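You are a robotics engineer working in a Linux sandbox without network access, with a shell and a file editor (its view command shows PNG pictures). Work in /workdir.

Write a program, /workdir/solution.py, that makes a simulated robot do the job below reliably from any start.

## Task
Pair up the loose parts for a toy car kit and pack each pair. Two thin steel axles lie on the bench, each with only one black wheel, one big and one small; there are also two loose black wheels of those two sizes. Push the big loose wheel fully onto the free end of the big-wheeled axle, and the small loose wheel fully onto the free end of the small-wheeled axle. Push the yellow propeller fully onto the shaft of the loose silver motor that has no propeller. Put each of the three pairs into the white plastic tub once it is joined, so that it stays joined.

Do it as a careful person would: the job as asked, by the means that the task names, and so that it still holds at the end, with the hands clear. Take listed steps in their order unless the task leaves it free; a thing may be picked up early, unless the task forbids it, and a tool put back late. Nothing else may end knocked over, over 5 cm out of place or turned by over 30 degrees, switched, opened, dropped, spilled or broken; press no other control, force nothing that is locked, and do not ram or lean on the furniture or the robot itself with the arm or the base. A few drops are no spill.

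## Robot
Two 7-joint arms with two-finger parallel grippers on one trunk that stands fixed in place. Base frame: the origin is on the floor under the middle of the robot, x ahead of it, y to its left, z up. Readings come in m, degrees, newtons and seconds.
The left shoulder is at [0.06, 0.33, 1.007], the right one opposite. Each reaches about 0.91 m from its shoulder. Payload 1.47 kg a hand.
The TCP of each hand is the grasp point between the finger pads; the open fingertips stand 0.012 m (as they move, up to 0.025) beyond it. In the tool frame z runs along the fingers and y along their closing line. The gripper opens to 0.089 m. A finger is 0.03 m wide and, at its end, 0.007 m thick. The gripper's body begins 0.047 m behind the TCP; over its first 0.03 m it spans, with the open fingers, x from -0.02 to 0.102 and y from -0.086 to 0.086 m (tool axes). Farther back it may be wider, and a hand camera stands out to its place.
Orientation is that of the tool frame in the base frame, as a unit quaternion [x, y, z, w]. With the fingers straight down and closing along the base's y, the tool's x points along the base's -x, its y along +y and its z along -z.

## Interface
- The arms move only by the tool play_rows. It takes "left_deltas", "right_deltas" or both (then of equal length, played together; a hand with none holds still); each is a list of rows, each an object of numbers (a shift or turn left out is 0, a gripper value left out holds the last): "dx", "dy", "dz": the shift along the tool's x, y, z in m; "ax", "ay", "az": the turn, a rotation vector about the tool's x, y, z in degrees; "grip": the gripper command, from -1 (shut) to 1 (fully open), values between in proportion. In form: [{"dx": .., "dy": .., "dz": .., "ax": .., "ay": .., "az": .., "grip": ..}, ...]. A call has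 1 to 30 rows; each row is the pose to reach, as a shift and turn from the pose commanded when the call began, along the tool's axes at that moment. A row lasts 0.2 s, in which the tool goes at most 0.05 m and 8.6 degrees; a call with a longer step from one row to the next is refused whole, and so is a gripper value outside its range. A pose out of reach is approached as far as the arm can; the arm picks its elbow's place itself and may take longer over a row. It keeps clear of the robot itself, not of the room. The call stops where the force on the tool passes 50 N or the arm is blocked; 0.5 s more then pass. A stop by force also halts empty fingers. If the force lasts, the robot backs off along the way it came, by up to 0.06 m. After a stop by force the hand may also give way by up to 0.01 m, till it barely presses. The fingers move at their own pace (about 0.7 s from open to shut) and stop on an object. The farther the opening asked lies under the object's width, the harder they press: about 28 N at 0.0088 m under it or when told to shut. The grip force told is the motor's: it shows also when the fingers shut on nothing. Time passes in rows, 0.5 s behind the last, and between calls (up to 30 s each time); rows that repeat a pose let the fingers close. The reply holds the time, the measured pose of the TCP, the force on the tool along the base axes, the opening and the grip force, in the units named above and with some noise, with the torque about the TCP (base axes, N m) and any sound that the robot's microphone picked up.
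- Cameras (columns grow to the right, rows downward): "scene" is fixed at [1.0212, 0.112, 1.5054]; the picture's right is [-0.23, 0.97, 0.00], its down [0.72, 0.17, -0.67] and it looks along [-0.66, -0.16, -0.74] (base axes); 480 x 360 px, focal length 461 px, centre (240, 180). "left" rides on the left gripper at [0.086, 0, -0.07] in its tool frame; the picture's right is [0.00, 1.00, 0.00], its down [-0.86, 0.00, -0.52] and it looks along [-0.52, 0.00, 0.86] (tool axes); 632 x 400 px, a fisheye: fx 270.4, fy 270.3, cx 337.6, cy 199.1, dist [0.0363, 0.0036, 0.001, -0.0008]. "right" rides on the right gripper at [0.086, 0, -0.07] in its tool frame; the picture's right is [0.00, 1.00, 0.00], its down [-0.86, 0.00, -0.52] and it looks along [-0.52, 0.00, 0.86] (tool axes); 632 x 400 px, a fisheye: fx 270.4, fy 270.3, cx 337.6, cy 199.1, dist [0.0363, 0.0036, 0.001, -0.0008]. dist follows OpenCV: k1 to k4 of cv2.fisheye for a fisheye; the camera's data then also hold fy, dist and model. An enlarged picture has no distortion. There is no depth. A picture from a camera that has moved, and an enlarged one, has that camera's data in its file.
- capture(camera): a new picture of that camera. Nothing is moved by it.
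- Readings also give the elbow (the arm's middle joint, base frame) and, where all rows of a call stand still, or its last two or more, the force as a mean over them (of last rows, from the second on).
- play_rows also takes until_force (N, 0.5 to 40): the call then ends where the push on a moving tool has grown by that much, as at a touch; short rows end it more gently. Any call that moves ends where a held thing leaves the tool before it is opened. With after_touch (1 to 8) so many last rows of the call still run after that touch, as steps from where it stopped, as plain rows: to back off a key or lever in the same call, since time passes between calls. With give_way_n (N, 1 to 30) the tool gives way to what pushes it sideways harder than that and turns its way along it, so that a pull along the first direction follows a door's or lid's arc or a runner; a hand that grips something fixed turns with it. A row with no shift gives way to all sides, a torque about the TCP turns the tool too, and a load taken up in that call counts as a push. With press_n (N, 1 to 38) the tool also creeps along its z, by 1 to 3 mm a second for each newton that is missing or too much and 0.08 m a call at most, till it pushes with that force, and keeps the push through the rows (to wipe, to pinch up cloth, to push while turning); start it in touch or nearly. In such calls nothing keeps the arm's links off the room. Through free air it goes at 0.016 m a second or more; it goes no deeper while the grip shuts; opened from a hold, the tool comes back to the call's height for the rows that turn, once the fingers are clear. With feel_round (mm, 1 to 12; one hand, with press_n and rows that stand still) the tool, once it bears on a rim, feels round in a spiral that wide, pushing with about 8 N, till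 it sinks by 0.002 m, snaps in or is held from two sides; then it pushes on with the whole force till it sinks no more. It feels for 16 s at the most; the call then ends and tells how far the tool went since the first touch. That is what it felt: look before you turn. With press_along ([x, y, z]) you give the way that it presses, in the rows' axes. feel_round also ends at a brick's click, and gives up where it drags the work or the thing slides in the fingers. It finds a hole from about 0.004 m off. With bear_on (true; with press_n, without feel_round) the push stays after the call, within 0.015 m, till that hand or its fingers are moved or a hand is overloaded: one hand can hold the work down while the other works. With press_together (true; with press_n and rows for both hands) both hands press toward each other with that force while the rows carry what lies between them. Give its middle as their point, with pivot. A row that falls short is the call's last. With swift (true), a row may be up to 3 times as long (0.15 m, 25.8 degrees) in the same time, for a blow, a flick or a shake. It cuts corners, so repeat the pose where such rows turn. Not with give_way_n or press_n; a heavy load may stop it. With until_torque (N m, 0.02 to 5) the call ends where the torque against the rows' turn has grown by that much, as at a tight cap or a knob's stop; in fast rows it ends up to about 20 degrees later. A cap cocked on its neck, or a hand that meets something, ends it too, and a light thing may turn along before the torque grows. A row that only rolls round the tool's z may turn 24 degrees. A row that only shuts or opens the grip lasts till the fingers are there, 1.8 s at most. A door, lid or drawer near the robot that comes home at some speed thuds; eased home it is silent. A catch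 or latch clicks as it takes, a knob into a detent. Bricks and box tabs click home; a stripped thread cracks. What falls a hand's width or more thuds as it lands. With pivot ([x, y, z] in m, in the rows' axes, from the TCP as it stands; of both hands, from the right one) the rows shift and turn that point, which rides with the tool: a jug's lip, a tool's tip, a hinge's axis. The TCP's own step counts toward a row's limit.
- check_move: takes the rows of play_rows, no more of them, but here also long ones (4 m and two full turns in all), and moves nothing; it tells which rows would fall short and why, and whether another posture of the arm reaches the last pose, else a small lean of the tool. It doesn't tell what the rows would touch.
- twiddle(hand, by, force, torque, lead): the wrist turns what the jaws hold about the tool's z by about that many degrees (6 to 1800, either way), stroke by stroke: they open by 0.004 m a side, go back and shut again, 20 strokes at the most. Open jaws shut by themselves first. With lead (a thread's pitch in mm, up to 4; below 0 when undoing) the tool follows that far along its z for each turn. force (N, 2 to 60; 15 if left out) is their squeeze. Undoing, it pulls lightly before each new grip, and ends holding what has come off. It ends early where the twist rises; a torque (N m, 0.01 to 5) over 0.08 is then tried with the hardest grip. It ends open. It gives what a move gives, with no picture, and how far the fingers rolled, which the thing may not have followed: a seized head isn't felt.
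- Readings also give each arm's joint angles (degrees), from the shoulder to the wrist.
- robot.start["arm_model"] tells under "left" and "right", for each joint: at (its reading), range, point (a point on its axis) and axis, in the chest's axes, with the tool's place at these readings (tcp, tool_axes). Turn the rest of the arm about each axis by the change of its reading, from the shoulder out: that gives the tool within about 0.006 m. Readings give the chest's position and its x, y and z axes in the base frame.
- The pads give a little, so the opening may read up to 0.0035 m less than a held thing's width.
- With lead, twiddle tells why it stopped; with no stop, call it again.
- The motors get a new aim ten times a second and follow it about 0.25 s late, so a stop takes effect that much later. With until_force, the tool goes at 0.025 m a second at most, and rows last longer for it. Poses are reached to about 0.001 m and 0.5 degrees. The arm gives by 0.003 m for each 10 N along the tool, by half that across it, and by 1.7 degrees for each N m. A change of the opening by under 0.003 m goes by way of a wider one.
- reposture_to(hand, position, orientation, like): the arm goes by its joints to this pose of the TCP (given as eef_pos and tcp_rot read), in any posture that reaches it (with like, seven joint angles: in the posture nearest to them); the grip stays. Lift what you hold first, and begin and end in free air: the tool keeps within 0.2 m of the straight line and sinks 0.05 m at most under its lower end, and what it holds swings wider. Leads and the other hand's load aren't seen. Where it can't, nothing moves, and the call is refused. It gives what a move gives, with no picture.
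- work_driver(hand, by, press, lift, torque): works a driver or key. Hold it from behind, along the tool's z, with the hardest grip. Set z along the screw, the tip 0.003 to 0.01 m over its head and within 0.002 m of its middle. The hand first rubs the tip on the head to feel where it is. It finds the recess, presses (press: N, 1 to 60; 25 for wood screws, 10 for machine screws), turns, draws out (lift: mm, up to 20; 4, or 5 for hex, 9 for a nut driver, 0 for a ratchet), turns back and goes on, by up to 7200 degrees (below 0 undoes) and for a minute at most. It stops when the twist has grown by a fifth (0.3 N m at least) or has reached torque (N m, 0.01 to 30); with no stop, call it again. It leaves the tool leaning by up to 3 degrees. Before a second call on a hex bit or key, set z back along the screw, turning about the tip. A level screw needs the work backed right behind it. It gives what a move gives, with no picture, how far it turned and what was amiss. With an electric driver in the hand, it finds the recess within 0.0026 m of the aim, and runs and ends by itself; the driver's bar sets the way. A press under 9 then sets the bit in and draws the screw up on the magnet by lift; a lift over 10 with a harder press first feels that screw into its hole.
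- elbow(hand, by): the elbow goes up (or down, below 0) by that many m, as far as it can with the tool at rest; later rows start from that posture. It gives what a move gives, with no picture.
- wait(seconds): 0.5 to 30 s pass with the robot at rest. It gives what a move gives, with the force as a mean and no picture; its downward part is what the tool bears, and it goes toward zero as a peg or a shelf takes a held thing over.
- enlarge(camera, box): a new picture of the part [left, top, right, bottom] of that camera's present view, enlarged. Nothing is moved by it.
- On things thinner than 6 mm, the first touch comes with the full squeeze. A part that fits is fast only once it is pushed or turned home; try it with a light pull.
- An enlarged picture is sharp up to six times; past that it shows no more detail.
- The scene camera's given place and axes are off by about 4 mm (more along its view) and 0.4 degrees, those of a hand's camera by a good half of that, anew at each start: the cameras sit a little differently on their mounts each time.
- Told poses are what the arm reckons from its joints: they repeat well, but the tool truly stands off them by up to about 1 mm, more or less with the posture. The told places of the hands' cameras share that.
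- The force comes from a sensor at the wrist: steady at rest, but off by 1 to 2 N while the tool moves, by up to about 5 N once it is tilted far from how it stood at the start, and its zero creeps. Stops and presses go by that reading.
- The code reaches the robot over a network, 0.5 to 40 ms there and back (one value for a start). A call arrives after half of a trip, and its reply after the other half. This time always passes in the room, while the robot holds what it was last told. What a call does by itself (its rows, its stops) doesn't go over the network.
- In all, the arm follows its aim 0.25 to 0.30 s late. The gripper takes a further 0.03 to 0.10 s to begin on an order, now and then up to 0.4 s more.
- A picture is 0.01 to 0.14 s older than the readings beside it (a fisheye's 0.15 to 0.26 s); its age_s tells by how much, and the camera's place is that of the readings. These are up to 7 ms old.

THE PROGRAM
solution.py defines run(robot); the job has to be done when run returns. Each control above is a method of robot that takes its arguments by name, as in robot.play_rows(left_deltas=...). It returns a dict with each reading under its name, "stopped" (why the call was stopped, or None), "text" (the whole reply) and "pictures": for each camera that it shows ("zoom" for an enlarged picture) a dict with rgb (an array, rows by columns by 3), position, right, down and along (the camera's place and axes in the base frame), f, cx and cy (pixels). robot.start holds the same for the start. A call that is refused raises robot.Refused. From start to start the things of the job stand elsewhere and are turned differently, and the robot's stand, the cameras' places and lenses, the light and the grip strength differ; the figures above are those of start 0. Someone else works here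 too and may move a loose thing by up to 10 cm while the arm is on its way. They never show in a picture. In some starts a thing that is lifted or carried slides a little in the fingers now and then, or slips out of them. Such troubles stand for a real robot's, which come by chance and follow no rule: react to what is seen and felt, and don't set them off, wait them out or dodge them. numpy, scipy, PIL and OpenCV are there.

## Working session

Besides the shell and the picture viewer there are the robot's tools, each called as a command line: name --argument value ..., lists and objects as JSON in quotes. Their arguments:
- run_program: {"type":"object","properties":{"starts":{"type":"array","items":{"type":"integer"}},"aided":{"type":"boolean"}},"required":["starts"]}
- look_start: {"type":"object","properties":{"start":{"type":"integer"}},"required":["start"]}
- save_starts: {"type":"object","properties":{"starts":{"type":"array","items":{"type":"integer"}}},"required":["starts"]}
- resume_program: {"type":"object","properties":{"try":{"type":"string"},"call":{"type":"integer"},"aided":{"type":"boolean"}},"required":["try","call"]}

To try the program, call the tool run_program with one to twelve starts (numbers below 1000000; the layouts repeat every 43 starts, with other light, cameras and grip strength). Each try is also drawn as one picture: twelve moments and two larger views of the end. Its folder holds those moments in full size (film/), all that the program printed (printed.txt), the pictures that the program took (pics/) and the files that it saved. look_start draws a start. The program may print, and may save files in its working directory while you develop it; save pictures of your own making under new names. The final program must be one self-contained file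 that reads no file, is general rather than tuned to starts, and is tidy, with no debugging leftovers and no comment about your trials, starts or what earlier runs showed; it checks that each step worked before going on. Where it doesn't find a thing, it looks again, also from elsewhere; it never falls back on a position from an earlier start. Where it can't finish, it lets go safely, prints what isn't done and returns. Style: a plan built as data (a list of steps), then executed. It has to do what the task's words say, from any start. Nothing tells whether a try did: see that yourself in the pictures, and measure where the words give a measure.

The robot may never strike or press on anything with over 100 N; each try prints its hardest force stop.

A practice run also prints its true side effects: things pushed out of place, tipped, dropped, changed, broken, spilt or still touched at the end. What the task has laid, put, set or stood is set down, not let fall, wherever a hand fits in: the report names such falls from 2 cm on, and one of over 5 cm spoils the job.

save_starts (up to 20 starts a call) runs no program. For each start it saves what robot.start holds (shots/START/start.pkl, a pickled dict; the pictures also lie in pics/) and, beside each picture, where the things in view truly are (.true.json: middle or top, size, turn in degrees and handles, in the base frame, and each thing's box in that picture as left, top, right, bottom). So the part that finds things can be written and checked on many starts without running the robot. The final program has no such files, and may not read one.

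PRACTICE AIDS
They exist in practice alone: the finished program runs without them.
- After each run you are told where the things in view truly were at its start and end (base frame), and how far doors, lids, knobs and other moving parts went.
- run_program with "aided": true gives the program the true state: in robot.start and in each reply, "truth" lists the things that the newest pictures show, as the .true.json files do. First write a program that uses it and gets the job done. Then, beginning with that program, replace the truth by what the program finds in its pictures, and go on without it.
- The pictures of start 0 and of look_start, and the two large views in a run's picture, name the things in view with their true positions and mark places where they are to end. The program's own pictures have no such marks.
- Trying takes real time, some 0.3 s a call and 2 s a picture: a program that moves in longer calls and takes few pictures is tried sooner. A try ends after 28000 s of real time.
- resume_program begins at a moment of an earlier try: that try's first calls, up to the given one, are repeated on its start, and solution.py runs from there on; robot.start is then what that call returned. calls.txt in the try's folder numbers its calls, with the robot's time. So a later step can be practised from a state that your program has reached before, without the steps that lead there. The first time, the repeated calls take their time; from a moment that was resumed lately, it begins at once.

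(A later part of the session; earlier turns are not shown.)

```bash
cd /workdir && ls && ls src && wc -l src/* && cat src/c2_find.py
```

```text
ba.py
base.py
dev.py
e1.py
e10.py
e11.py
e12.py
e2.py
e3.py
e4.py
e5.py
e6.py
e7.py
e8.py
e9.py
ed.py
exp.py
fitprop.py
kin.py
lg.sh
mk.sh
mkres.py
mkres2.py
mont.py
pics
runs
shots
show.py
solution.py
src
start0
summ.py
t1.py
t10.py
t2.py
t3.py
t4.py
t5.py
t6.py
t7.py
t8.py
t9.py
tb.py
tb2.py
tb3.py
tb4.py
tmp
a_geometry.py
b_models.py
c1_fit.py
c2_find.py
d_motion.py
e_eyes.py
f_bench.py
g_hands.py
h2_pack.py
h_join.py
i_job.py
z_debug.py
   89 src/a_geometry.py
  167 src/b_models.py
  165 src/c1_fit.py
  145 src/c2_find.py
  160 src/d_motion.py
   45 src/e_eyes.py
  119 src/f_bench.py
  270 src/g_hands.py
  137 src/h2_pack.py
  181 src/h_join.py
  173 src/i_job.py
   83 src/z_debug.py
 1734 total
# ------------------------------------------------ finding things on the bench

CELL = 1.5
GRID = np.stack(np.meshgrid(np.arange(250, 1000, CELL), np.arange(-650, 650, CELL), 0.0, indexing="ij"), -1)[:, :, 0]


def bench_height(first, second):
    """The height at which two views of the bench's grain, side by side, agree; None if they do nowhere."""
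    ground = GRID[::2, ::2]

    def agreement(height):
        seen = first.shows(ground + height * Z) & second.shows(ground + height * Z)
        a, b = (sample(view.tones[..., 1], view.project(ground + height * Z)) for view in (first, second))
        a, b = (np.tanh(20 * (tone - cv2.blur(tone, (9, 1))))[seen] for tone in (a, b))
        return a @ b / np.sqrt((a @ a) * (b @ b) + 1e4)

    height = max(np.arange(600, first.eye[2] - 200, 3), key=agreement)
    return float(height) if agreement(height) > 0.15 else None


def paint(outlines, corner, size):
    """A map of `size` cells from `corner` on, with the convex outlines filled in."""
    fine = np.zeros(3 * np.array(size), np.uint8)
    for points in outlines:
        corners = 16 * (3 * (points - corner)[:, 1::-1] / CELL + 1)
        cv2.fillConvexPoly(fine, cv2.convexHull(corners.astype(np.int32)), 255, shift=4)
    return cv2.resize(fine, (size[1], size[0]), interpolation=cv2.INTER_AREA).astype(np.float32) / 255


def disc(diameter):
    cells = int(diameter / CELL) | 1
    return cv2.getStructuringElement(cv2.MORPH_ELLIPSE, (cells, cells))


def shows_socket(view, pose):
    """Whether a propeller's hub shows its shaded socket where this pose has the smooth nose."""
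    face = np.vstack([circle(radius, -4.8) for radius in (1.5, 2.5, 3.5)])
    dark, bright = np.percentile(sample(view.tones[..., 0], view.project(apply(pose, face))[None]), (15, 85))
    return bright - dark > 0.45


class TopView:
    """A picture laid flat on the bench, where things stand out by their hue from the wood."""

    def __init__(self, view, height, blockers):
        self.view, self.height, self.blockers = view, height, blockers
        self.tones, self.seen = self.layer(height)
        hue = -np.diff(self.tones, axis=2)
        shown = hue[self.seen]
        wood = np.median(shown[shown[:, 0] >= np.percentile(shown[:, 0], 65)], axis=0)
        bare = (self.seen & (np.linalg.norm(hue - wood, axis=2) < 0.18)).astype(np.float32)
        nearby = blur(self.tones * bare[..., None], 12) / np.maximum(blur(bare, 12), 1e-3)[..., None]
        self.tones -= nearby
        self.unlike = np.linalg.norm(np.diff(self.tones, axis=2), axis=2)
        self.unlike[blur(bare, 12) < 0.05] = 0.3
        self.unlike[~self.seen] = 0
        self.covered = cv2.morphologyEx((self.unlike > 0.13).astype(np.uint8), cv2.MORPH_OPEN, disc(8))

    def layer(self, height):
        """The tones on a level plane, and where it is seen well."""
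        points = GRID + height * Z
        seen = self.view.shows(points) & (unit(self.view.eye - points)[..., 2] > 0.65)
        return sample(self.view.tones, self.view.project(points)), seen & ~self.hidden_by(self.blockers, height)

    def shadows(self, shape, pose, height):
        rays = [apply(pose, solid.points) - self.view.eye for solid in shape.solids]
        return [self.view.eye + ray * (height - self.view.eye[2]) / np.minimum(ray[:, 2:], -1) for ray in rays]

    def hidden_by(self, things, height, margin=7):
        """Where the things, each a (shape, pose), hide a level plane."""
        outlines = [shadow for shape, pose in things for shadow in self.shadows(shape, pose, height)]
        return cv2.dilate(paint(outlines, GRID[0, 0], GRID.shape[:2]), disc(2 * margin)) > 0

    def rim(self):
        """Where a bright ring of the tub's size shows best: how clearly, and the tub's pose there."""
        tones, seen = self.layer(self.height + TUB_HEIGHT)
        ridges = np.clip(tones[..., 2] - blur(tones[..., 2], 4), -0.1, 0.15) * seen
        matches = []
        for yaw in range(0, 180, 4):
            outer, inner = (paint([apply(turn(yaw * Z), rim)], -55 * CELL * (X + Y), (111, 111)) for rim in TUB_RIM)
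            ring = blur(outer - inner, 1)
            _, score, _, (column, row) = cv2.minMaxLoc(cv2.filter2D(ridges, -1, ring / ring.sum()))
            matches.append((score, shift(GRID[row, column] + self.height * Z) @ turn(yaw * Z)))
        return max(matches, key=lambda match: match[0])

    def blobs(self, known):
        """Patches of about a part's size, wholly in view and besides the known things, as (middle, cells)."""
        fresh = cv2.morphologyEx(self.covered * ~self.hidden_by(known, self.height, 3), cv2.MORPH_OPEN, disc(8))
        count, labels, stats, centres = cv2.connectedComponentsWithStats(fresh)
        cut_off = np.unique(labels[cv2.erode(self.seen.astype(np.uint8), disc(6)) == 0])
        return [(GRID[0, 0] + [*CELL * centres[k, ::-1], self.height], labels == k) for k in range(1, count)
                if k not in cut_off and 150 < stats[k, cv2.CC_STAT_AREA] * CELL ** 2 < 6000]

    def match(self, shape, spot, cover, hidden):
        """The shape's best way to lie near the spot: the area it explains, how cleanly, and its pose."""
        best, play = (0, 0, None), 16
        ray = spot - self.view.eye
        for tilt, roll, period in shape.rests:
            for yaw in np.arange(0, period, 3):
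                pose = shape.set_on(turn(yaw * Z) @ turn(tilt * Y) @ turn(roll * Z), self.height)
                pose[:3, 3] = self.view.eye + ray * (pose[2, 3] - self.view.eye[2]) / ray[2]
                outlines = self.shadows(shape, pose, self.height)
                cells = ((np.vstack(outlines) - GRID[0, 0])[:, :2] / CELL).astype(int)
                low, high = cells.min(axis=0) - 5, cells.max(axis=0) + 7
                if (low < play).any() or (high + play > cover.shape).any():
                    continue
                model = blur(paint(outlines, GRID[tuple(low)], high - low), 0.7)
                window = cover[low[0] - play:high[0] + play, low[1] - play:high[1] + play]
                _, overlap, _, (column, row) = cv2.minMaxLoc(cv2.matchTemplate(window, model, cv2.TM_CCORR))
                area = (model ** 2).sum()
                explained = 2.5 * overlap - area
                if explained > best[0]:
                    moved = np.array([row, column]) - play
                    under = tuple(map(slice, low + moved, high + moved))
                    misfit = np.where(hidden[under], 0.8 * model, cover[under] - model)
                    misfit = (misfit[cv2.dilate(model, disc(14)) > 0.2] ** 2).sum()
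                    best = (explained, 1 - misfit / area, shift([*CELL * moved, 0]) @ pose)
        return best

    def recognise(self, point, shapes, known):
        """Which of the shapes lies near that point, with its pose; empty if none does."""
        closeness = np.maximum(35 - np.linalg.norm(GRID - point * (X + Y), axis=2), 0)
        blobs = [blob for blob in self.blobs(known) if closeness[blob[1]].any()]
        if not blobs:
            return {}
        spot, cells = max(blobs, key=lambda blob: closeness[blob[1]].sum())
        _, green, blue = self.tones[cells].T
        share = {"yellow": np.mean(green - blue > 0.35), "black": np.mean(green < -0.1),
                 "silver": np.mean((green - blue < 0.1) & (blue > 0))}
        cover = np.clip(1.15 * self.unlike / np.percentile(self.unlike[cells], 25) - 0.15, 0, 1)
        hidden = self.hidden_by(known, self.height, 3)
        cover = np.where(hidden, 0.35, blur(cover, 0.7)).astype(np.float32)
        matches = [(*self.match(shape, spot, cover, hidden), shape) for shape in shapes if share[shape.colour] > 0.15]
        self.debug = matches, share, None
        matches = [match for match in matches if match[1] > 0.7]
        if not matches:
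            return {}
        _, _, guess, shape = max(matches, key=lambda match: match[0])
        pose, support = fit(shape, guess, [self.view], guess, np.eye(4), (3, 3, 1, 2, 2, 4), self.blockers + known)
        self.debug = matches, share, support
        if shape.kind == "propeller" and shows_socket(self.view, pose):
            pose = pose @ turn(180 * X)
        return {shape: pose} if support[0] > 0.45 else {}
```

```bash
cd /workdir && cat src/f_bench.py src/i_job.py src/z_debug.py
```

```text
# --------------------------------------------------------- a map of the bench


def cells_of(points):
    cells = np.rint((points[..., :2] - GRID[0, 0, :2]) / CELL).astype(int)
    cells = np.clip(cells, 0, np.array(GRID.shape[:2]) - 1)
    return cells[..., 0], cells[..., 1]


def footprint(points):
    return paint([points], GRID[0, 0], GRID.shape[:2]) > 0.3


def room_in(mask):
    return CELL * cv2.distanceTransform(mask.astype(np.uint8), cv2.DIST_L2, 5)


def stamp(relief, shape, pose):
    """Raise a map of heights to the shape's upper side."""
    for solid in shape.solids:
        solid = solid.placed(pose)
        inside, roofs = footprint(solid.points), solid.planes[solid.planes[:, 2] > 0.2]
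        tops = -(GRID[inside] @ roofs[:, :3].T + roofs[:, 3]) / roofs[:, 2]
        relief[inside] = np.maximum(relief[inside], tops.min(axis=1))


def lift_needed(relief, points):
    """How far the points have to rise to be clear of the relief."""
    return float((relief[cells_of(points)] - points[..., 2]).max())


class Bench:
    """What the cameras have shown: the bench's height, its bare wood and where things lie."""

    def __init__(self, eyes, height):
        self.eyes = eyes
        self.height = height   # a guess till it is gauged
        self.bare = np.zeros(GRID.shape[:2], bool)
        self.places = {}
        self.tub_heading = X   # its two ends look alike

    def flatten(self, view):
        return TopView(view, self.height, self.eyes.blockers())

    def known(self):
        return list(self.places.items())

    def note_bare(self, top):
        covered = (top.covered > 0) & ~top.hidden_by(self.known(), self.height)
        self.bare[top.seen] = ~covered[top.seen]

    def gauge(self, first, second):
        """Take the rough height and the bare wood from two views; returns whether they show the bench."""
        height = bench_height(first, second)
        if height is not None:
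            self.height = height
            for view in (first, second):
                self.note_bare(self.flatten(view))
        return height is not None

    def examine(self, hand, point):
        """Look closely at what lies there."""
        top = self.flatten(self.eyes.close(hand, point, 180))
        self.places.update(top.recognise(point, PARTS, self.known()))
        return top

    def confirm(self, hand, shape):
        """Look again at a part that was seen before; returns its pose."""
        self.note_bare(self.examine(hand, self.places.pop(shape)[:3, 3]))
        if shape not in self.places:
            raise Trouble(f"the {shape.name} is no longer where it was")
        return self.places[shape]

    def examine_tub(self, hand, guess, blockers=()):
        """Fit the tub near the guess; returns whether it is there."""
        view = self.eyes.close(hand, apply(guess, TUB_HEIGHT * Z), 200)
        blockers = [*self.eyes.blockers(), *blockers]
        start = shift(best_shift(TUB, guess, view, 6, blockers)) @ guess
        pose, support = fit(TUB, start, [view], at_height(guess, self.height), np.eye(4),
                            (5, 5, 0.3, 0.1, 0.1, 5), blockers)
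        self.debug = view, pose, support
        if support[0] > 0.42:
            self.tub_heading = pose[:3, 0] if pose[:3, 0] @ self.tub_heading > 0 else -pose[:3, 0]
            self.places[TUB] = frame(pose[:3, 3], Z, self.tub_heading)
        return support[0] > 0.42

    def seek_tub(self, hand, top, blockers=()):
        clearness, guess = top.rim()
        return clearness > 0.045 and self.examine_tub(hand, guess, blockers)

    def scan(self, hand):
        """Take in everything that this camera shows and that is not known yet."""
        top = self.flatten(self.eyes.wide(hand))
        if TUB not in self.places:
            self.seek_tub(hand, top)
        for spot, _ in top.blobs(self.known()):
            if not top.hidden_by(self.known(), self.height)[cells_of(spot)]:
                self.examine(hand, spot)
        self.note_bare(top)

    def relief(self, margin, unknown=72, without=None):
        """Heights of what stands on the bench, widened by the margin; other things count as `unknown` high."""
        relief = (self.height + unknown * ~self.bare).astype(np.float32)
        for shape, pose in self.places.items():
            if shape is not without:
                stamp(relief, shape, pose)
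        return cv2.dilate(relief, disc(2 * margin))

    def roomiest(self, points):
        """The one of the points that is farthest from the bench's edge and from things foreign to the job."""
        return points[np.argmax(room_in(self.bare)[cells_of(points)])]

    def free_spots(self, point):
        """Spots of bare bench with room round them, the nearest to the point first."""
        room = room_in(self.relief(1) < self.height + 1)
        spots = GRID[::12, ::12][room[::12, ::12] > 65]
        return sorted(spots, key=lambda spot: np.linalg.norm((spot - point)[:2]))


# ------------------------------------------------------------------- the job

# Where a hand looks from: ahead, out to its own side, and the camera's bearing from the fingers.
STATIONS = ((500, 170, 195), (500, 310, 195), (440, 190, 195), (440, 330, 195))
LOOKOUTS = ((540, 170, 195), (540, 200, 0), (620, 100, 195), (560, 380, 195), (430, 120, 300),
            (480, 40, 240), (640, 280, 330), (500, 480, 270), (600, 20, 20))
LOOK_HEIGHT = 260.0
WORKPLACES = np.outer(range(520, 661, 10), X)   # where both arms reach well
ATTEMPTS = 12


class Job:
    """The steps of the plan. The holder has the shaft and packs; the other hand pushes."""

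    def __init__(self, robot):
        self.arms = Arms(robot)
        self.eyes = Eyes(self.arms)
        self.bench = Bench(self.eyes, min(self.arms.pose(hand)[2, 3] for hand in HANDS) - LOOK_HEIGHT)
        self.hands = Hands(self.arms, self.eyes, self.bench)
        self.packer = Packer(self.hands)
        self.holder = "right"
        self.middle = WORKPLACES.mean(axis=0)   # of the work

    def lookout(self, hand, place):
        ahead, out, bearing = place
        point = (ahead, SIDE[hand] * out, self.bench.height + LOOK_HEIGHT)
        return self.hands.drawn_in(hand, frame(point, -Z, level(SIDE[hand] * bearing)))

    def gauge_bench(self, hand):
        """Find the bench's height: roughly from pictures taken side by side, then by touch."""
        views = []
        for place in STATIONS:
            self.arms.swing(hand, self.lookout(hand, place))
            self.arms.call("wait", seconds=0.6)
            views.append(self.eyes.wide(hand))
            if len(views) > 1 and self.bench.gauge(*views[-2:]):
                self.hands.touch_bench(hand)
                return
        raise Impasse("the bench cannot be made out")

    def shares(self, pair):
        """What each hand has to take, in order."""
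        places = self.bench.places
        if pair.whole in places and not (pair.hub in places and pair.shaft in places):
            return [(self.holder, pair.whole)]
        return [(OTHER[self.holder], pair.hub), (self.holder, pair.shaft)]

    def missing(self, pair):
        return [s.name for s in (TUB, *dict(self.shares(pair)).values()) if s not in self.bench.places]

    def find(self, pair):
        """Look over the bench, from one lookout after another, till the tub and the pair's parts are known."""
        for place in LOOKOUTS:
            if not self.missing(pair) and len(self.eyes.mount_error) == len(HANDS):
                break
            for hand in HANDS:
                lookout = self.lookout(hand, place)
                if hand not in self.eyes.mount_error:
                    self.hands.go_empty(hand, lookout, 52)
                    self.eyes.calibrate(hand)
                self.hands.go_empty(hand, lookout)
                self.bench.scan(hand)
                self.hands.park(hand)
        if self.missing(pair):
            raise Impasse("not found: " + ", ".join(self.missing(pair)))
        self.holder = "left" if self.bench.places[TUB][1, 3] > 0 else "right"
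        self.middle = self.bench.roomiest(WORKPLACES)

    def bring_near(self, pair):
        """Lay anew whatever the hand that needs it cannot take as it lies."""
        for taker, shape in self.shares(pair):
            choose, pose = self.hands.grasp_chooser(shape), self.bench.places[shape]
            purpose, easy = ("turning", 160) if hole_up(shape, pose) else ("joining", 16)
            if choose(taker, pose, purpose, dearest=300):
                continue
            giver = next((hand for dearest in (24, 60, 300, np.inf) for hand in (taker, OTHER[taker])
                          if choose(hand, pose, "moving", dearest)), None)
            if giver is None:
                raise Impasse(f"the {shape.name} is out of reach")
            self.hands.take(giver, shape, "moving")
            self.hands.set_down(giver, self.middle, lambda new: choose(taker, new, purpose, dearest=easy))
            self.hands.park(giver)

    def turn_hole_down(self, pair):
        """A part is taken from above, so its hole has to face the bench."""
        for hand, shape in self.shares(pair):
            if hole_up(shape, self.bench.places[shape]):
                self.hands.take(hand, shape, "turning")
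                self.hands.tip_over(hand, self.middle + SIDE[hand] * 170 * Y)
                self.hands.park(hand)
                self.find(pair)
                if hole_up(shape, self.bench.places[shape]):
                    raise Trouble(f"the {shape.name} still lies with its hole up")
                self.bring_near(pair)

    def pick_up(self, pair):
        for hand, shape in self.shares(pair):
            self.hands.take(hand, shape, "joining")
            if hand != self.holder:
                aside = self.middle + (-10, SIDE[hand] * 390, self.bench.height + 70)
                self.hands.carry(hand, frame(aside, -Z, X))

    def join(self, pair):
        if self.hands.loads[self.holder].shape is not pair.whole:
            joiner = Joiner(self.hands, pair, self.holder)
            joiner.meet(self.middle)
            joiner.join()
            joiner.inspect()
            self.hands.park(joiner.pusher)

    def pack(self, pair):
        try:
            self.packer.lay_in(self.holder)
        except Trouble:
            if not self.packer.note_fall(self.holder):
                raise
        self.packer.check(self.holder, pair.whole)
        self.hands.park(self.holder)

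    def clear_away(self):
        """Put down what is still held, move the hands aside and forget where things lay."""
        self.arms.sounds.clear()
        self.hands.note_losses()
        for hand in 2 * (OTHER[self.holder], self.holder):
            with contextlib.suppress(Trouble):
                self.hands.let_go(hand, self.middle + (hand != self.holder) * SIDE[hand] * 330 * Y)
                self.hands.park(hand)
        self.bench.places.clear()


@dataclass
class Stage:
    goal: str
    steps: tuple
    subject: object       # what the steps are done with
    vital: bool = False   # for all later stages


PAIR_STEPS = (Job.find, Job.bring_near, Job.turn_hole_down, Job.pick_up, Job.join, Job.pack)
PLAN = [
    Stage("gauge the bench", (Job.gauge_bench,), "left", vital=True),
    *(Stage(f"join and pack the {pair.whole.name}", PAIR_STEPS, pair) for pair in PAIRS),
]


def carry_out(job, stage):
    """Do a stage's steps, from the first again after a trouble; returns whether they got done."""
    for _ in range(ATTEMPTS):
        try:
            for step in stage.steps:
                step(job, stage.subject)
            return True
        except Exception as trouble:   # foreseen or not, the hands have to let go safely
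            print(f"{stage.goal}: {trouble}")
            job.clear_away()
            if isinstance(trouble, Impasse):
                break
    return False


def run(robot):
    job, left_to_do = Job(robot), list(PLAN)
    for stage in PLAN:
        if carry_out(job, stage):
            left_to_do.remove(stage)
        elif stage.vital:
            break
    for stage in left_to_do:
        print(f"NOT DONE: {stage.goal}")
    if not left_to_do:
        print("All three pairs are joined and lie in the tub.")




# ---- development harness
import pickle, time as _time, traceback
np.set_printoptions(precision=2, suppress=True, linewidth=200)
_log = open('log.txt', 'w'); _S = {'n': 0}
def _t(): return _S['arms'].state['time'] if 'arms' in _S else 0
def L(*a): print(f'[{_t():.0f}]', *a, file=_log, flush=True)
def _slim(v): return (cv2.imencode('.png', v.rgb)[1], v.pose, v.focal, v.centre, v.fisheye)
def _save(tag, views, **k):
    _S['n'] += 1; a = _S['arms']
    pickle.dump(dict(views=[_slim(v) for v in views], tools={h: (a.opening(h), a.pose(h)) for h in HANDS}, **k), open(f"d{_S['n']:03d}_{tag}.pkl", 'wb'))
    return f"d{_S['n']:03d}"
def _wrap(cls, name, after):
    f = getattr(cls, name)
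    def g(self, *a, **k):
        self.debug = None; r = 'RAISED'
        try:
            r = f(self, *a, **k); return r
        finally:
            try: after(self, r, *a, **k)
            except Exception: L('harness', traceback.format_exc())
    setattr(cls, name, g)
def _truth(name):
    key = {'big loose wheel': 'big pull-off wheel', 'small loose wheel': 'small pull-off wheel', 'big-wheeled axle': 'big wheel set', 'small-wheeled axle': 'small wheel set', 'motor': 'can motor', 'propeller': 'yellow propeller', 'tub': 'tub for flat batteries'}.get(name)
    return _S.get('truth', {}).get(key)
def _note(reply):
    if 'truth' in reply: _S['truth'] = {t['name']: t for t in reply['truth']}
def _init(self, r, robot): _S['arms'] = self
_wrap(Arms, '__init__', _init)
def _call(self, r, control, **k):
    _note(self.state)
    if r and 'as was asked' not in r or self.state.get('heard'): L('   call', control, r, self.state.get('heard'))
_wrap(Arms, 'call', _call)
_wrap(Eyes, 'calibrate', lambda s, r, h: L('cal', h, s.mount_error.get(h, np.eye(4))[:3, 3], s.debug[3]))
def _rec(s, r, point, shapes, known):
    m = sorted(s.debug[0], key=lambda m: -m[0])[:2] if s.debug else []
    L(' see', _save('see', [s.view], point=point, height=s.height, known=[(k.name, p) for k, p in known], items=[(k.name, p) for k, p in r.items()]), point[:2].round(), [(k.name, p[:3, 3].round(1), p[:3, 2]) for k, p in r.items()], s.debug and s.debug[2], [(x[3].name[:9], int(x[0]), round(float(x[1]), 2)) for x in m])
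_wrap(TopView, 'recognise', _rec)
_wrap(Bench, 'examine_tub', lambda s, r, h, g, b=(): L(' tub', _save('tub', [s.debug[0]], items=[('tub', s.debug[1])]), r, s.debug[1][:3, 3], round(roll_of(s.debug[1]), 1), s.debug[2]))
def _take(s, r, hand, shape, purpose):
    d = s.debug; l = s.loads.get(hand)
    L('take', hand, shape.name, r or '', d and (_save('take', [d[0]], items=[(shape.name, d[1])]), d[1][:3, 3], d[2]), 'w', round(s.arms.opening(hand), 1), 'bench', round(s.bench.height, 1), l and (l.grasp.slant, l.grasp.tool[:2, 0], l.pose[:3, 3]))
_wrap(Hands, 'take', _take)
_wrap(Hands, 'descend', lambda s, r, h, tool, g: r and L(' descend', tool[:3, 3], tool[:3, 2], tool[:3, 0], g.opening, 'stop', s.arms.pose(h)[:3, 3], s.arms.force(h), s.arms.state[h + '_ft_torque']))
_wrap(Hands, 'touch_bench', lambda s, r, h: L('bench', r or '', s.bench.height, s.arms.pose(h)[:3, 3]))
_wrap(Hands, 'set_down', lambda s, r, hand, *a: L('set down', hand, r or '', s.arms.pose(hand)[:3, 3]))
_wrap(Joiner, 'meet', lambda s, r, p: L('meet', r or '', s.tip()[:3, 3]))
def _meas(s, r):
    d = s.debug
    L(' measure', _save('meas', d[0], items=[(x[1].name, x[2]) for x in d[1:]], before={x[0]: (x[1].name, x[5]) for x in d[1:]}), 'hole', s.hole(), *[f'| {x[3]} n{x[4]} {x[6][:3,3]} {x[6][:3,2]}' for x in d[1:]])
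_wrap(Joiner, 'measure', _meas)
_wrap(Joiner, 'inspect', lambda s, r: L(' inspect', _save('insp', [s.debug[0]], items=[(s.pair.hub.name, s.debug[1])]), s.debug[2]))
_nudge = Joiner.nudge
def _n(self, step, **how):
    r = _nudge(self, step, **how)
    if how.get('touch') == self.pair.push: L(' probe', r, self.hole(), self.arms.sounds)
    return r
Joiner.nudge = _n
_wrap(Joiner, 'press_home', lambda s, r, z: L(' press', r, [(round(float(f), 1), round(float(h[2]), 1)) for f, h, _ in s.debug or []], s.arms.sounds))
_wrap(Packer, 'lay_in', lambda s, r, h: L('pack', r or '', isinstance(s.debug, tuple) and ('plan z', round(s.debug[0][2, 3], 1), 'stop z', round(s.debug[1][2, 3], 1), 'spare', round(s.debug[3], 1), 'lean', round(angle_between(s.debug[0][:3, 2], -Z)), 'in tub', apply(s.debug[2], list(s.contents)[-1].middle))))
def _survey(s, r, h):
    d = s.debug
    if d and d[0]: L(' survey', _save('survey', [d[0]], items=[(x[0].name, x[1]) for x in d[1:]], laid=[x[3] for x in d[1:]], tub=s.bench.places[TUB], held=[(s.hands.held(h)[0].name, s.hands.held(h)[1])] if h in s.hands.loads else []), *[f'| {x[2]} n{x[4]} {apply(inverse(s.bench.places[TUB]) @ x[1], x[0].middle)}' for x in d[1:]])
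_wrap(Packer, 'survey', _survey)
_ya = Packer.yellow_area
def _y(self, v):
    r = _ya(self, v); L(' yellow', r); return r
Packer.yellow_area = _y
def _find(s, r, p):
    L('middle', s.middle); cv2.imwrite('bare.png', s.bench.bare.astype('u1') * 255)
_wrap(Job, 'find', _find)
PLAN[1:] = [Stage(x.goal, (Job.find,) + x.steps[1:], x.subject) for x in PLAN[1:]]
import sys
_ca = Job.clear_away
def _clear(self):
    if sys.exc_info()[1] is not None and not isinstance(sys.exc_info()[1], Trouble): print('BUG', traceback.format_exc())
    _ca(self)
Job.clear_away = _clear
_T0 = Trouble.__init__
def _tr(self, m): _T0(self, m); L('TROUBLE', m, [f.name for f in traceback.extract_stack()[-12:-1] if f.name != 'g'][-5:])
Trouble.__init__ = _tr
ATTEMPTS = 8
```

```bash
cd /workdir && cat src/a_geometry.py src/b_models.py src/c1_fit.py
```

```text
import contextlib
import functools
import itertools
from dataclasses import dataclass

import cv2
import numpy as np
from scipy.spatial import ConvexHull
from scipy.spatial.transform import Rotation

# ------------------------------------------------------------------ geometry
# Lengths are in millimetres and angles in degrees; a pose is a 4 x 4 matrix.

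X, Y, Z = np.eye(3)
HANDS = ("left", "right")
OTHER = {"left": "right", "right": "left"}
SIDE = {"left": 1, "right": -1}


def unit(v):
    v = np.asarray(v, float)
    return v / np.maximum(np.linalg.norm(v, axis=-1, keepdims=True), 1e-12)


def shift(v):
    pose = np.eye(4)
    pose[:3, 3] = v
    return pose


def turn(rotation_vector):
    pose = np.eye(4)
    pose[:3, :3] = cv2.Rodrigues(np.radians(np.asarray(rotation_vector, float)))[0]
    return pose


def turned(pose, rotation_vector, about=None):
    """The pose turned about a point (its own origin if none), in outer axes."""
    about = pose[:3, 3] if about is None else about
    return shift(about) @ turn(rotation_vector) @ shift(-about) @ pose


def frame(origin, z_axis, x_hint):
    pose = shift(origin)
    z_axis = unit(z_axis)
    y_axis = unit(np.cross(z_axis, x_hint))
    pose[:3, :3] = np.c_[np.cross(y_axis, z_axis), y_axis, z_axis]
    return pose


def inverse(pose):
    return np.linalg.inv(pose)


def apply(pose, points):
    return np.asarray(points, float) @ pose[:3, :3].T + pose[:3, 3]


def rotation_of(pose):
    return Rotation.from_matrix(pose[:3, :3]).as_rotvec(degrees=True)


def angle_between(a, b):
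    return float(np.degrees(np.arccos(np.clip(unit(a) @ unit(b), -1, 1))))


def roll_of(pose):
    """The part of the pose's turn that is about its z."""
    return np.degrees(np.arctan2(pose[1, 0] - pose[0, 1], pose[0, 0] + pose[1, 1]))


def near(a, b, length, angle):
    step = inverse(a) @ b
    return np.linalg.norm(step[:3, 3]) < length and np.linalg.norm(rotation_of(step)) < angle


def level(yaw):
    return np.array([np.cos(np.radians(yaw)), np.sin(np.radians(yaw)), 0.0])


def at_height(pose, height):
    return shift((height - pose[2, 3]) * Z) @ pose


def finger_reach(opening):
    """How far the fingertips stand beyond the TCP; they swing on links."""
    return np.sqrt(55.0 ** 2 - (opening / 2 - 9.0) ** 2) - 29.5


# -------------------------------------------------------------------- shapes
# A part's z runs along its axis, toward the end that mates.


class Solid:
    """A convex body; `weight` is how much its outline counts in a fit."""

    def __init__(self, points, weight=1.0):
        hull = ConvexHull(points)
        self.points = np.asarray(points, float)[hull.vertices]
        self.planes = np.unique(hull.equations.round(4), axis=0)
        self.weight = weight

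    def placed(self, pose):
        return Solid(apply(pose, self.points), self.weight)

    def hides(self, eye, points, margin):
        """Which of the points lie behind or within this body, seen from the eye."""
        at_eye = self.planes[:, :3] @ eye + self.planes[:, 3] - margin
        rate = (points - eye) @ self.planes[:, :3].T + 1e-9
        crossing = -at_eye / rate
        enter = np.where(rate < 0, crossing, 0).max(axis=1)
        leave = np.where(rate > 0, crossing, 1).min(axis=1)
        return enter < np.minimum(leave, 1)


def circle(radius, z, count=40):
    a = np.linspace(0, 2 * np.pi, count, endpoint=False)
    return np.c_[radius * np.cos(a), radius * np.sin(a), np.full(count, float(z))]


def lathe(*profile, weight=1.0):
    return Solid(np.vstack([circle(radius, z) for radius, z in profile]), weight)


def rounded_rectangle(half_x, half_y, radius, z):
    points = apply(turn(4.5 * Z), circle(radius, z))
    return points + np.sign(points) * [half_x - radius, half_y - radius, 0]


@dataclass(frozen=True, eq=False)
class Shape:
    name: str
    kind: str
    colour: str
    solids: tuple
    creases: tuple = ()   # closed edges that show besides the outline
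    rests: tuple = ()     # ways to lie: z's angle from up, roll about z, yaw after which it repeats
    radius: float = 0.0   # of the round body
    mouth: float = 0.0    # z of the shaft's tip or of the hole's entrance

    @property
    def points(self):
        return np.vstack([solid.points for solid in self.solids])

    @property
    def middle(self):
        return (self.points[:, 2].min() + self.points[:, 2].max()) / 2 * Z

    def set_on(self, pose, height):
        """The pose raised or lowered till the shape rests at that height."""
        return shift((height - apply(pose, self.points)[:, 2].min()) * Z) @ pose


TYRE_WIDTH = 10.0
AXLE_TIP = 64.0


def tyre(radius):
    side = ((radius - 2.8, 5.0), (radius - 0.9, 4.5), (radius, 3.4))
    return lathe(*side, *((r, -z) for r, z in side))


def rims(radius):
    return circle(0.64 * radius, 4.9), circle(0.64 * radius, -4.9)


def wheel(size, radius):
    rests = ((180, 0, 1), (90, 0, 180))
    return Shape(f"{size} loose wheel", "wheel", "black", (tyre(radius),), rims(radius), rests, radius, 5.0)


def axle(size, radius):
    rod = lathe((1, 5), (1, AXLE_TIP), weight=2.0)
    tip_down = 90 + np.degrees(np.arctan2(radius - 1, AXLE_TIP - 4))
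    rests = ((90, 0, 360), (tip_down, 0, 360))
    return Shape(f"{size}-wheeled axle", "axle", "black", (tyre(radius), rod), rims(radius), rests, radius, AXLE_TIP)


def motor():
    can = lathe((12.9, -19), (13.7, -18.2), (13.7, 18.2), (12.9, 19))
    bearings = lathe((4.8, -21.2), (4.8, 21.2))
    rod = lathe((1, 21.2), (1, 33.2), weight=3.0)
    creases = (circle(13.4, 18.9), circle(13.4, -18.9))
    return Shape("motor", "motor", "silver", (can, bearings, rod), creases, ((90, 0, 360),), 13.7, 33.2)


def propeller():
    radius, half_width, rise = np.array([
        (4.5, 5.2, 3.7), (7, 7.1, 3.7), (10, 8.9, 3.7), (13, 10.3, 3.8), (16, 11.2, 3.8),
        (19, 11.7, 3.7), (22, 11.6, 3.6), (25, 11.0, 3.3), (28, 9.7, 2.8), (30, 8.4, 2.4),
        (32, 6.6, 1.8), (33.8, 4.2, 1.1), (34.2, 0, 0)]).T
    blade = Solid(np.vstack([np.c_[radius, side * half_width, side * rise + face]
                             for side in (1, -1) for face in (-0.4, 0.2)]))
    hub = lathe((5.3, 5), (5.0, -1.5), (4.5, -3.6), (2.5, -4.8), weight=0.5)
    blades = [blade.placed(turn(120 * k * Z)) for k in range(3)]
    return Shape("propeller", "propeller", "yellow", (*blades, hub), (), ((180, 0, 120),), 34.2, 5.0)


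@dataclass(frozen=True, eq=False)
class Pair:
    shaft: Shape
    hub: Shape            # the part with the hole
    seat: np.ndarray      # its pose in the shaft part's frame when it is home
    whole: Shape
    push: float           # newtons that the hub bears beside its hole without turning in the fingers


def pair(name, shaft, hub, kind, rests, depth, push):
    seat = shift((shaft.mouth + hub.mouth - depth) * Z) @ turn(180 * X)
    solids = shaft.solids + tuple(solid.placed(seat) for solid in hub.solids)
    creases = shaft.creases + tuple(apply(seat, crease) for crease in hub.creases)
    return Pair(shaft, hub, seat, Shape(name, kind, shaft.colour, solids, creases, rests, shaft.radius), push)


def fingers(opening):
    """The two fingers and, without an outline, their links and the palm, in the tool's frame."""
    tip = finger_reach(opening)
    solids = [Solid(list(itertools.product((-29, 29), (-50, 50), (-47, -65))), 0)]
    for side in (1, -1):
        for inner, outer, half_width, start, end, weight in (
                (0, 2.5, 14.5, 2, 42, 1), (2.5, 7.4, 14.7, -0.4, 42, 1),
                (7, 11.5, 7.6, 10.5, 42, 1), (0, 25, 15, 37, 60, 0)):
            face = rounded_rectangle(half_width, (end - start) / 2, 4, 0)
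            z = face[:, 1] + tip - (start + end) / 2
            solids.append(Solid(np.vstack([np.c_[face[:, 0], np.full(len(z), side * (opening / 2 + y)), z]
                                           for y in (inner, outer)]), weight))
    return Shape("fingers", "fingers", "black", tuple(solids))


@functools.lru_cache(maxsize=None)
def hand_points(opening):
    """Points spread over the hand and its camera, in the tool's frame."""
    tip, half = finger_reach(opening), opening / 2
    tiers = ((-15, 15, half, half + 7.5, tip), (-12, 12, half, half + 10, tip - 5), (-8, 8, half, half + 12, tip - 10),
             (-15, 15, half, half + 19, tip - 44), (-15, 15, half, half + 30, tip - 55),
             (-14, 2, half, 51 + 0.3 * opening, -35), (-14, 2, half, 52 + 0.45 * opening, -41),
             (-28, 28, 0, 50, -47), (35, 103, 0, 13, -56), (-70, 112, 0, 18, -80),
             (-36, 36, 0, 50, -110), (-42, 42, 0, 50, -160), (-50, 50, 0, 50, -220))
    return np.array([(x, side * y, z) for back, front, inner, outer, z in tiers for side in (1, -1)
                     for x in np.linspace(back, front, int((front - back) / 8) + 2)
                     for y in np.linspace(inner, outer, int((outer - inner) / 8) + 2)])


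TUB_HEIGHT = 70.0
TUB_RIM = (rounded_rectangle(63, 48, 16, TUB_HEIGHT), rounded_rectangle(58, 43, 11, TUB_HEIGHT)[::-1])
TUB_FLOOR = rounded_rectangle(55, 40, 11, 2.5)
TUB = Shape("tub", "tub", "white",
            (Solid(np.vstack([TUB_RIM[0], rounded_rectangle(60, 45, 13, 0)]), 0.0),), TUB_RIM)
PAIRS = (
    pair("big wheel pair", axle("big", 18.0), wheel("big", 18.0), "wheels", ((90, 0, 180),), 5.5, 3.0),
    pair("small wheel pair", axle("small", 14.1), wheel("small", 14.1), "wheels", ((90, 0, 180),), 5.5, 3.0),
    pair("motor with propeller", motor(), propeller(), "motor", ((79, 180, 360),), 8.5, 1.5),
)
PARTS = tuple(shape for p in PAIRS for shape in (p.shaft, p.hub, p.whole))


# ------------------------------------------------- fitting shapes to pictures


def blur(image, sigma):
    return cv2.GaussianBlur(image, (0, 0), sigma)


def sample(image, pixels):
    return cv2.remap(image, (pixels - 0.5).astype(np.float32), None, cv2.INTER_LINEAR,
                     borderMode=cv2.BORDER_REPLICATE)


class View:
    """A picture with its camera."""

    def __init__(self, rgb, pose, focal, centre, fisheye=None):
        self.rgb, self.pose, self.fisheye = rgb, pose, fisheye
        self.focal, self.centre = np.array(focal, float), np.array(centre, float)
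        self.size = np.array(rgb.shape[1::-1])
        self.eye = pose[:3, 3]
        self.tones = blur(np.log(rgb.astype(np.float32) + 20), 0.9)

    @classmethod
    def of(cls, picture, correction):
        pose = frame(1000 * np.array(picture["position"]), picture["along"], picture["right"])
        return cls(picture["rgb"], correction @ pose, (picture["f"], picture.get("fy", picture["f"])),
                   (picture["cx"], picture["cy"]),
                   picture["dist"] if picture.get("model") == "fisheye" else None)

    def project(self, points):
        p = (np.asarray(points, float) - self.eye) @ self.pose[:3, :3]
        if self.fisheye is None:
            return self.centre + self.focal * p[..., :2] / np.maximum(p[..., 2:], 1)
        angle = np.arctan2(np.linalg.norm(p[..., :2], axis=-1), p[..., 2])
        bent = angle * np.polyval([*self.fisheye[::-1], 1], angle ** 2)
        return self.centre + self.focal * unit(p[..., :2]) * bent[..., None]

    def shows(self, points):
        pixels = self.project(points)
        ahead = unit(points - self.eye) @ self.pose[:3, 2] > 0.5
        return ahead & ((pixels > 4) & (pixels < self.size - 4)).all(axis=-1)

    def scale(self, point):
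        """Pixels to the millimetre at that place."""
        return self.focal[0] / np.linalg.norm(point - self.eye)


def outline(shape, pose, view, blockers=()):
    """Points on the shape's visible edges, with their normals in the picture and weights."""
    loops = [(crease, 1.0) for crease in shape.creases]
    for solid in shape.solids:
        if solid.weight:
            pixels = view.project(apply(pose, solid.points)).astype(np.float32)
            loops.append((solid.points[cv2.convexHull(pixels, returnPoints=False).ravel()], solid.weight))
    rows = []
    for loop, weight in loops:
        loop = np.vstack([loop, loop[:1]])
        sides = np.diff(view.project(apply(pose, loop)), axis=0)
        run = np.r_[0, np.cumsum(np.linalg.norm(sides, axis=1))]
        at = np.arange(0.5, run[-1], max(4.0, run[-1] / 400))
        along = unit(sides)[np.searchsorted(run, at) - 1]
        points = np.stack([np.interp(at, run, column) for column in loop.T], axis=1)
        rows.append(np.c_[points, along[:, 1], -along[:, 0], np.full(len(at), weight)])
    rows = np.vstack(rows)
    points = apply(pose, rows[:, :3])
    seen = view.shows(points)
    for body, place, margin in [(shape, pose, -0.15), *((b, p, 1.0) for b, p in blockers)]:
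        eye, local = apply(inverse(place), view.eye), apply(inverse(place), points)
        for solid in body.solids:
            seen[seen] = ~solid.hides(eye, local[seen], margin)
    return points[seen], rows[seen, 3:5], rows[seen, 5]


def edge_strength(shape, view, pixels, normals, reach):
    """How edge-like the picture is, 0 to 1, at each pixel step along each normal."""
    steps = np.arange(-reach - 1, reach + 2)[None, :, None]
    tangents = normals[:, None, ::-1] * [1, -1]
    tones = np.mean([sample(view.tones, pixels[:, None] + steps * normals[:, None] + aside * tangents)
                     for aside in (-3, -1, 1, 3)], axis=0)
    change = tones[:, 2:] - tones[:, :-2]
    if shape.colour == "yellow":
        contrast = np.maximum(change[..., 2] - change[..., 1], 0)
    elif shape.colour == "white":
        contrast = 2 * np.maximum(change.mean(axis=2), 0)
    else:
        grey = change.mean(axis=2)
        contrast = np.hypot(grey, 2 * (change[..., 0] - grey))
    return contrast / (contrast + 0.1)


def nearest_edges(strength, reach):
    """For each profile: the offset of the best edge near its middle, and its strength."""
    steps = np.arange(-reach + 1, reach)
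    before, here, after = strength[:, :-2], strength[:, 1:-1], strength[:, 2:]
    peaks = np.where((here >= before) & (here > after), here, 0)
    best = np.arange(len(here)), np.argmax(peaks * np.exp(-(steps / reach) ** 2), axis=1)
    between = (after - before)[best] / np.maximum(2 * (2 * here - before - after)[best], 1e-6)
    return steps[best[1]] + np.clip(between, -0.5, 0.5), peaks[best]


def best_shift(shape, pose, view, span, blockers=()):
    """The shift across the view, of up to `span`, that lays the outline on most edges."""
    points, normals, weights = outline(shape, pose, view, blockers)
    if len(points) < 10:
        return np.zeros(3)
    scale = view.scale(pose[:3, 3])
    reach = int(span * scale) + 1
    strength = edge_strength(shape, view, view.project(points), normals, reach) ** 2
    strength = cv2.dilate(strength, np.ones((1, 3)))
    grid = np.array([g for g in itertools.product(np.arange(-reach, reach + 1, 1.5), repeat=2)
                     if np.hypot(*g) <= reach])
    columns = np.rint(grid @ normals.T).astype(int) + reach
    score = strength[np.arange(len(points)), columns] @ weights * (1 - 0.1 * np.hypot(*grid.T) / reach)
    return view.pose[:3, :2] @ grid[np.argmax(score)] / scale


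def fit(shape, pose, views, expected, axes, spread, blockers=(), slack=None, starts=None,
        reaches=(2.5, 2.5, 1.6, 1.2, 0.8, 0.6, 0.6)):
    """Refine a pose on the pictures' edges; returns it and, per view, how well it lies on them.

    `spread` tells how far the pose may stray from `expected`, along and about `axes`.
    `slack` gives each view a 3 x 3 matrix: the ways in which its camera may be misplaced.
    """
    count = len(views)
    slack = slack or [0.3 * np.eye(3)] * count
    offsets = np.zeros((count, 3)) if starts is None else np.array(starts, float)
    stiffness = np.kron(np.eye(2), axes[:3, :3].T) / np.array(spread, float)[:, None]
    support = np.zeros(count)
    for reach_mm in reaches:
        origin = pose[:3, 3]
        prior = np.zeros((6 + 3 * count,) * 2)
        prior[:6, :6] = stiffness
        rows, misses, trust = [np.zeros((0, len(prior)))], [[]], [[]]
        for k, view in enumerate(views):
            own = slice(6 + 3 * k, 9 + 3 * k)
            prior[own, own] = np.linalg.inv(slack[k])
            moved = shift(offsets[k])
            points, normals, weights = outline(shape, moved @ pose, view, blockers)
            support[k] = 0
            if len(points) < 10:
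                continue
            pixels, scale = view.project(points), view.scale(origin)
            reach = max(3, int(reach_mm * scale + 1))
            miss, strength = nearest_edges(edge_strength(shape, view, pixels, normals, reach), reach)
            slope = np.stack([((view.project(points + 0.01 * e) - pixels) * normals).sum(axis=1)
                              for e in (X, Y, Z)], axis=1) / (0.01 * scale)
            row = np.zeros((len(points), len(prior)))
            row[:, :3] = row[:, own] = slope
            row[:, 3:6] = np.radians(np.cross(points - offsets[k] - origin, slope))
            clear = np.clip((strength - 0.2) / 0.3, 0, 1)
            rows.append(row)
            misses.append(miss / scale)
            trust.append(weights * clear)
            support[k] = np.average(clear * np.exp(-(miss / max(2.0, 0.6 * scale)) ** 2), weights=weights)
        rows, misses, trust = np.vstack(rows), np.concatenate(misses), np.concatenate(trust)
        strayed = np.r_[origin - expected[:3, 3], rotation_of(pose @ inverse(expected)), offsets.ravel()]
        step = np.zeros(len(prior))
        for tolerance in reach_mm * np.array([1.0, 0.5, 0.3, 0.3]):
            weighted = rows.T * (10 * trust / (1 + ((misses - rows @ step) / tolerance) ** 2))
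            step = np.linalg.solve(weighted @ rows + prior.T @ prior, weighted @ misses - prior.T @ prior @ strayed)
        pose = shift(step[:3]) @ turned(pose, step[3:6])
        offsets += step[6:].reshape(-1, 3)
    return pose, support
```

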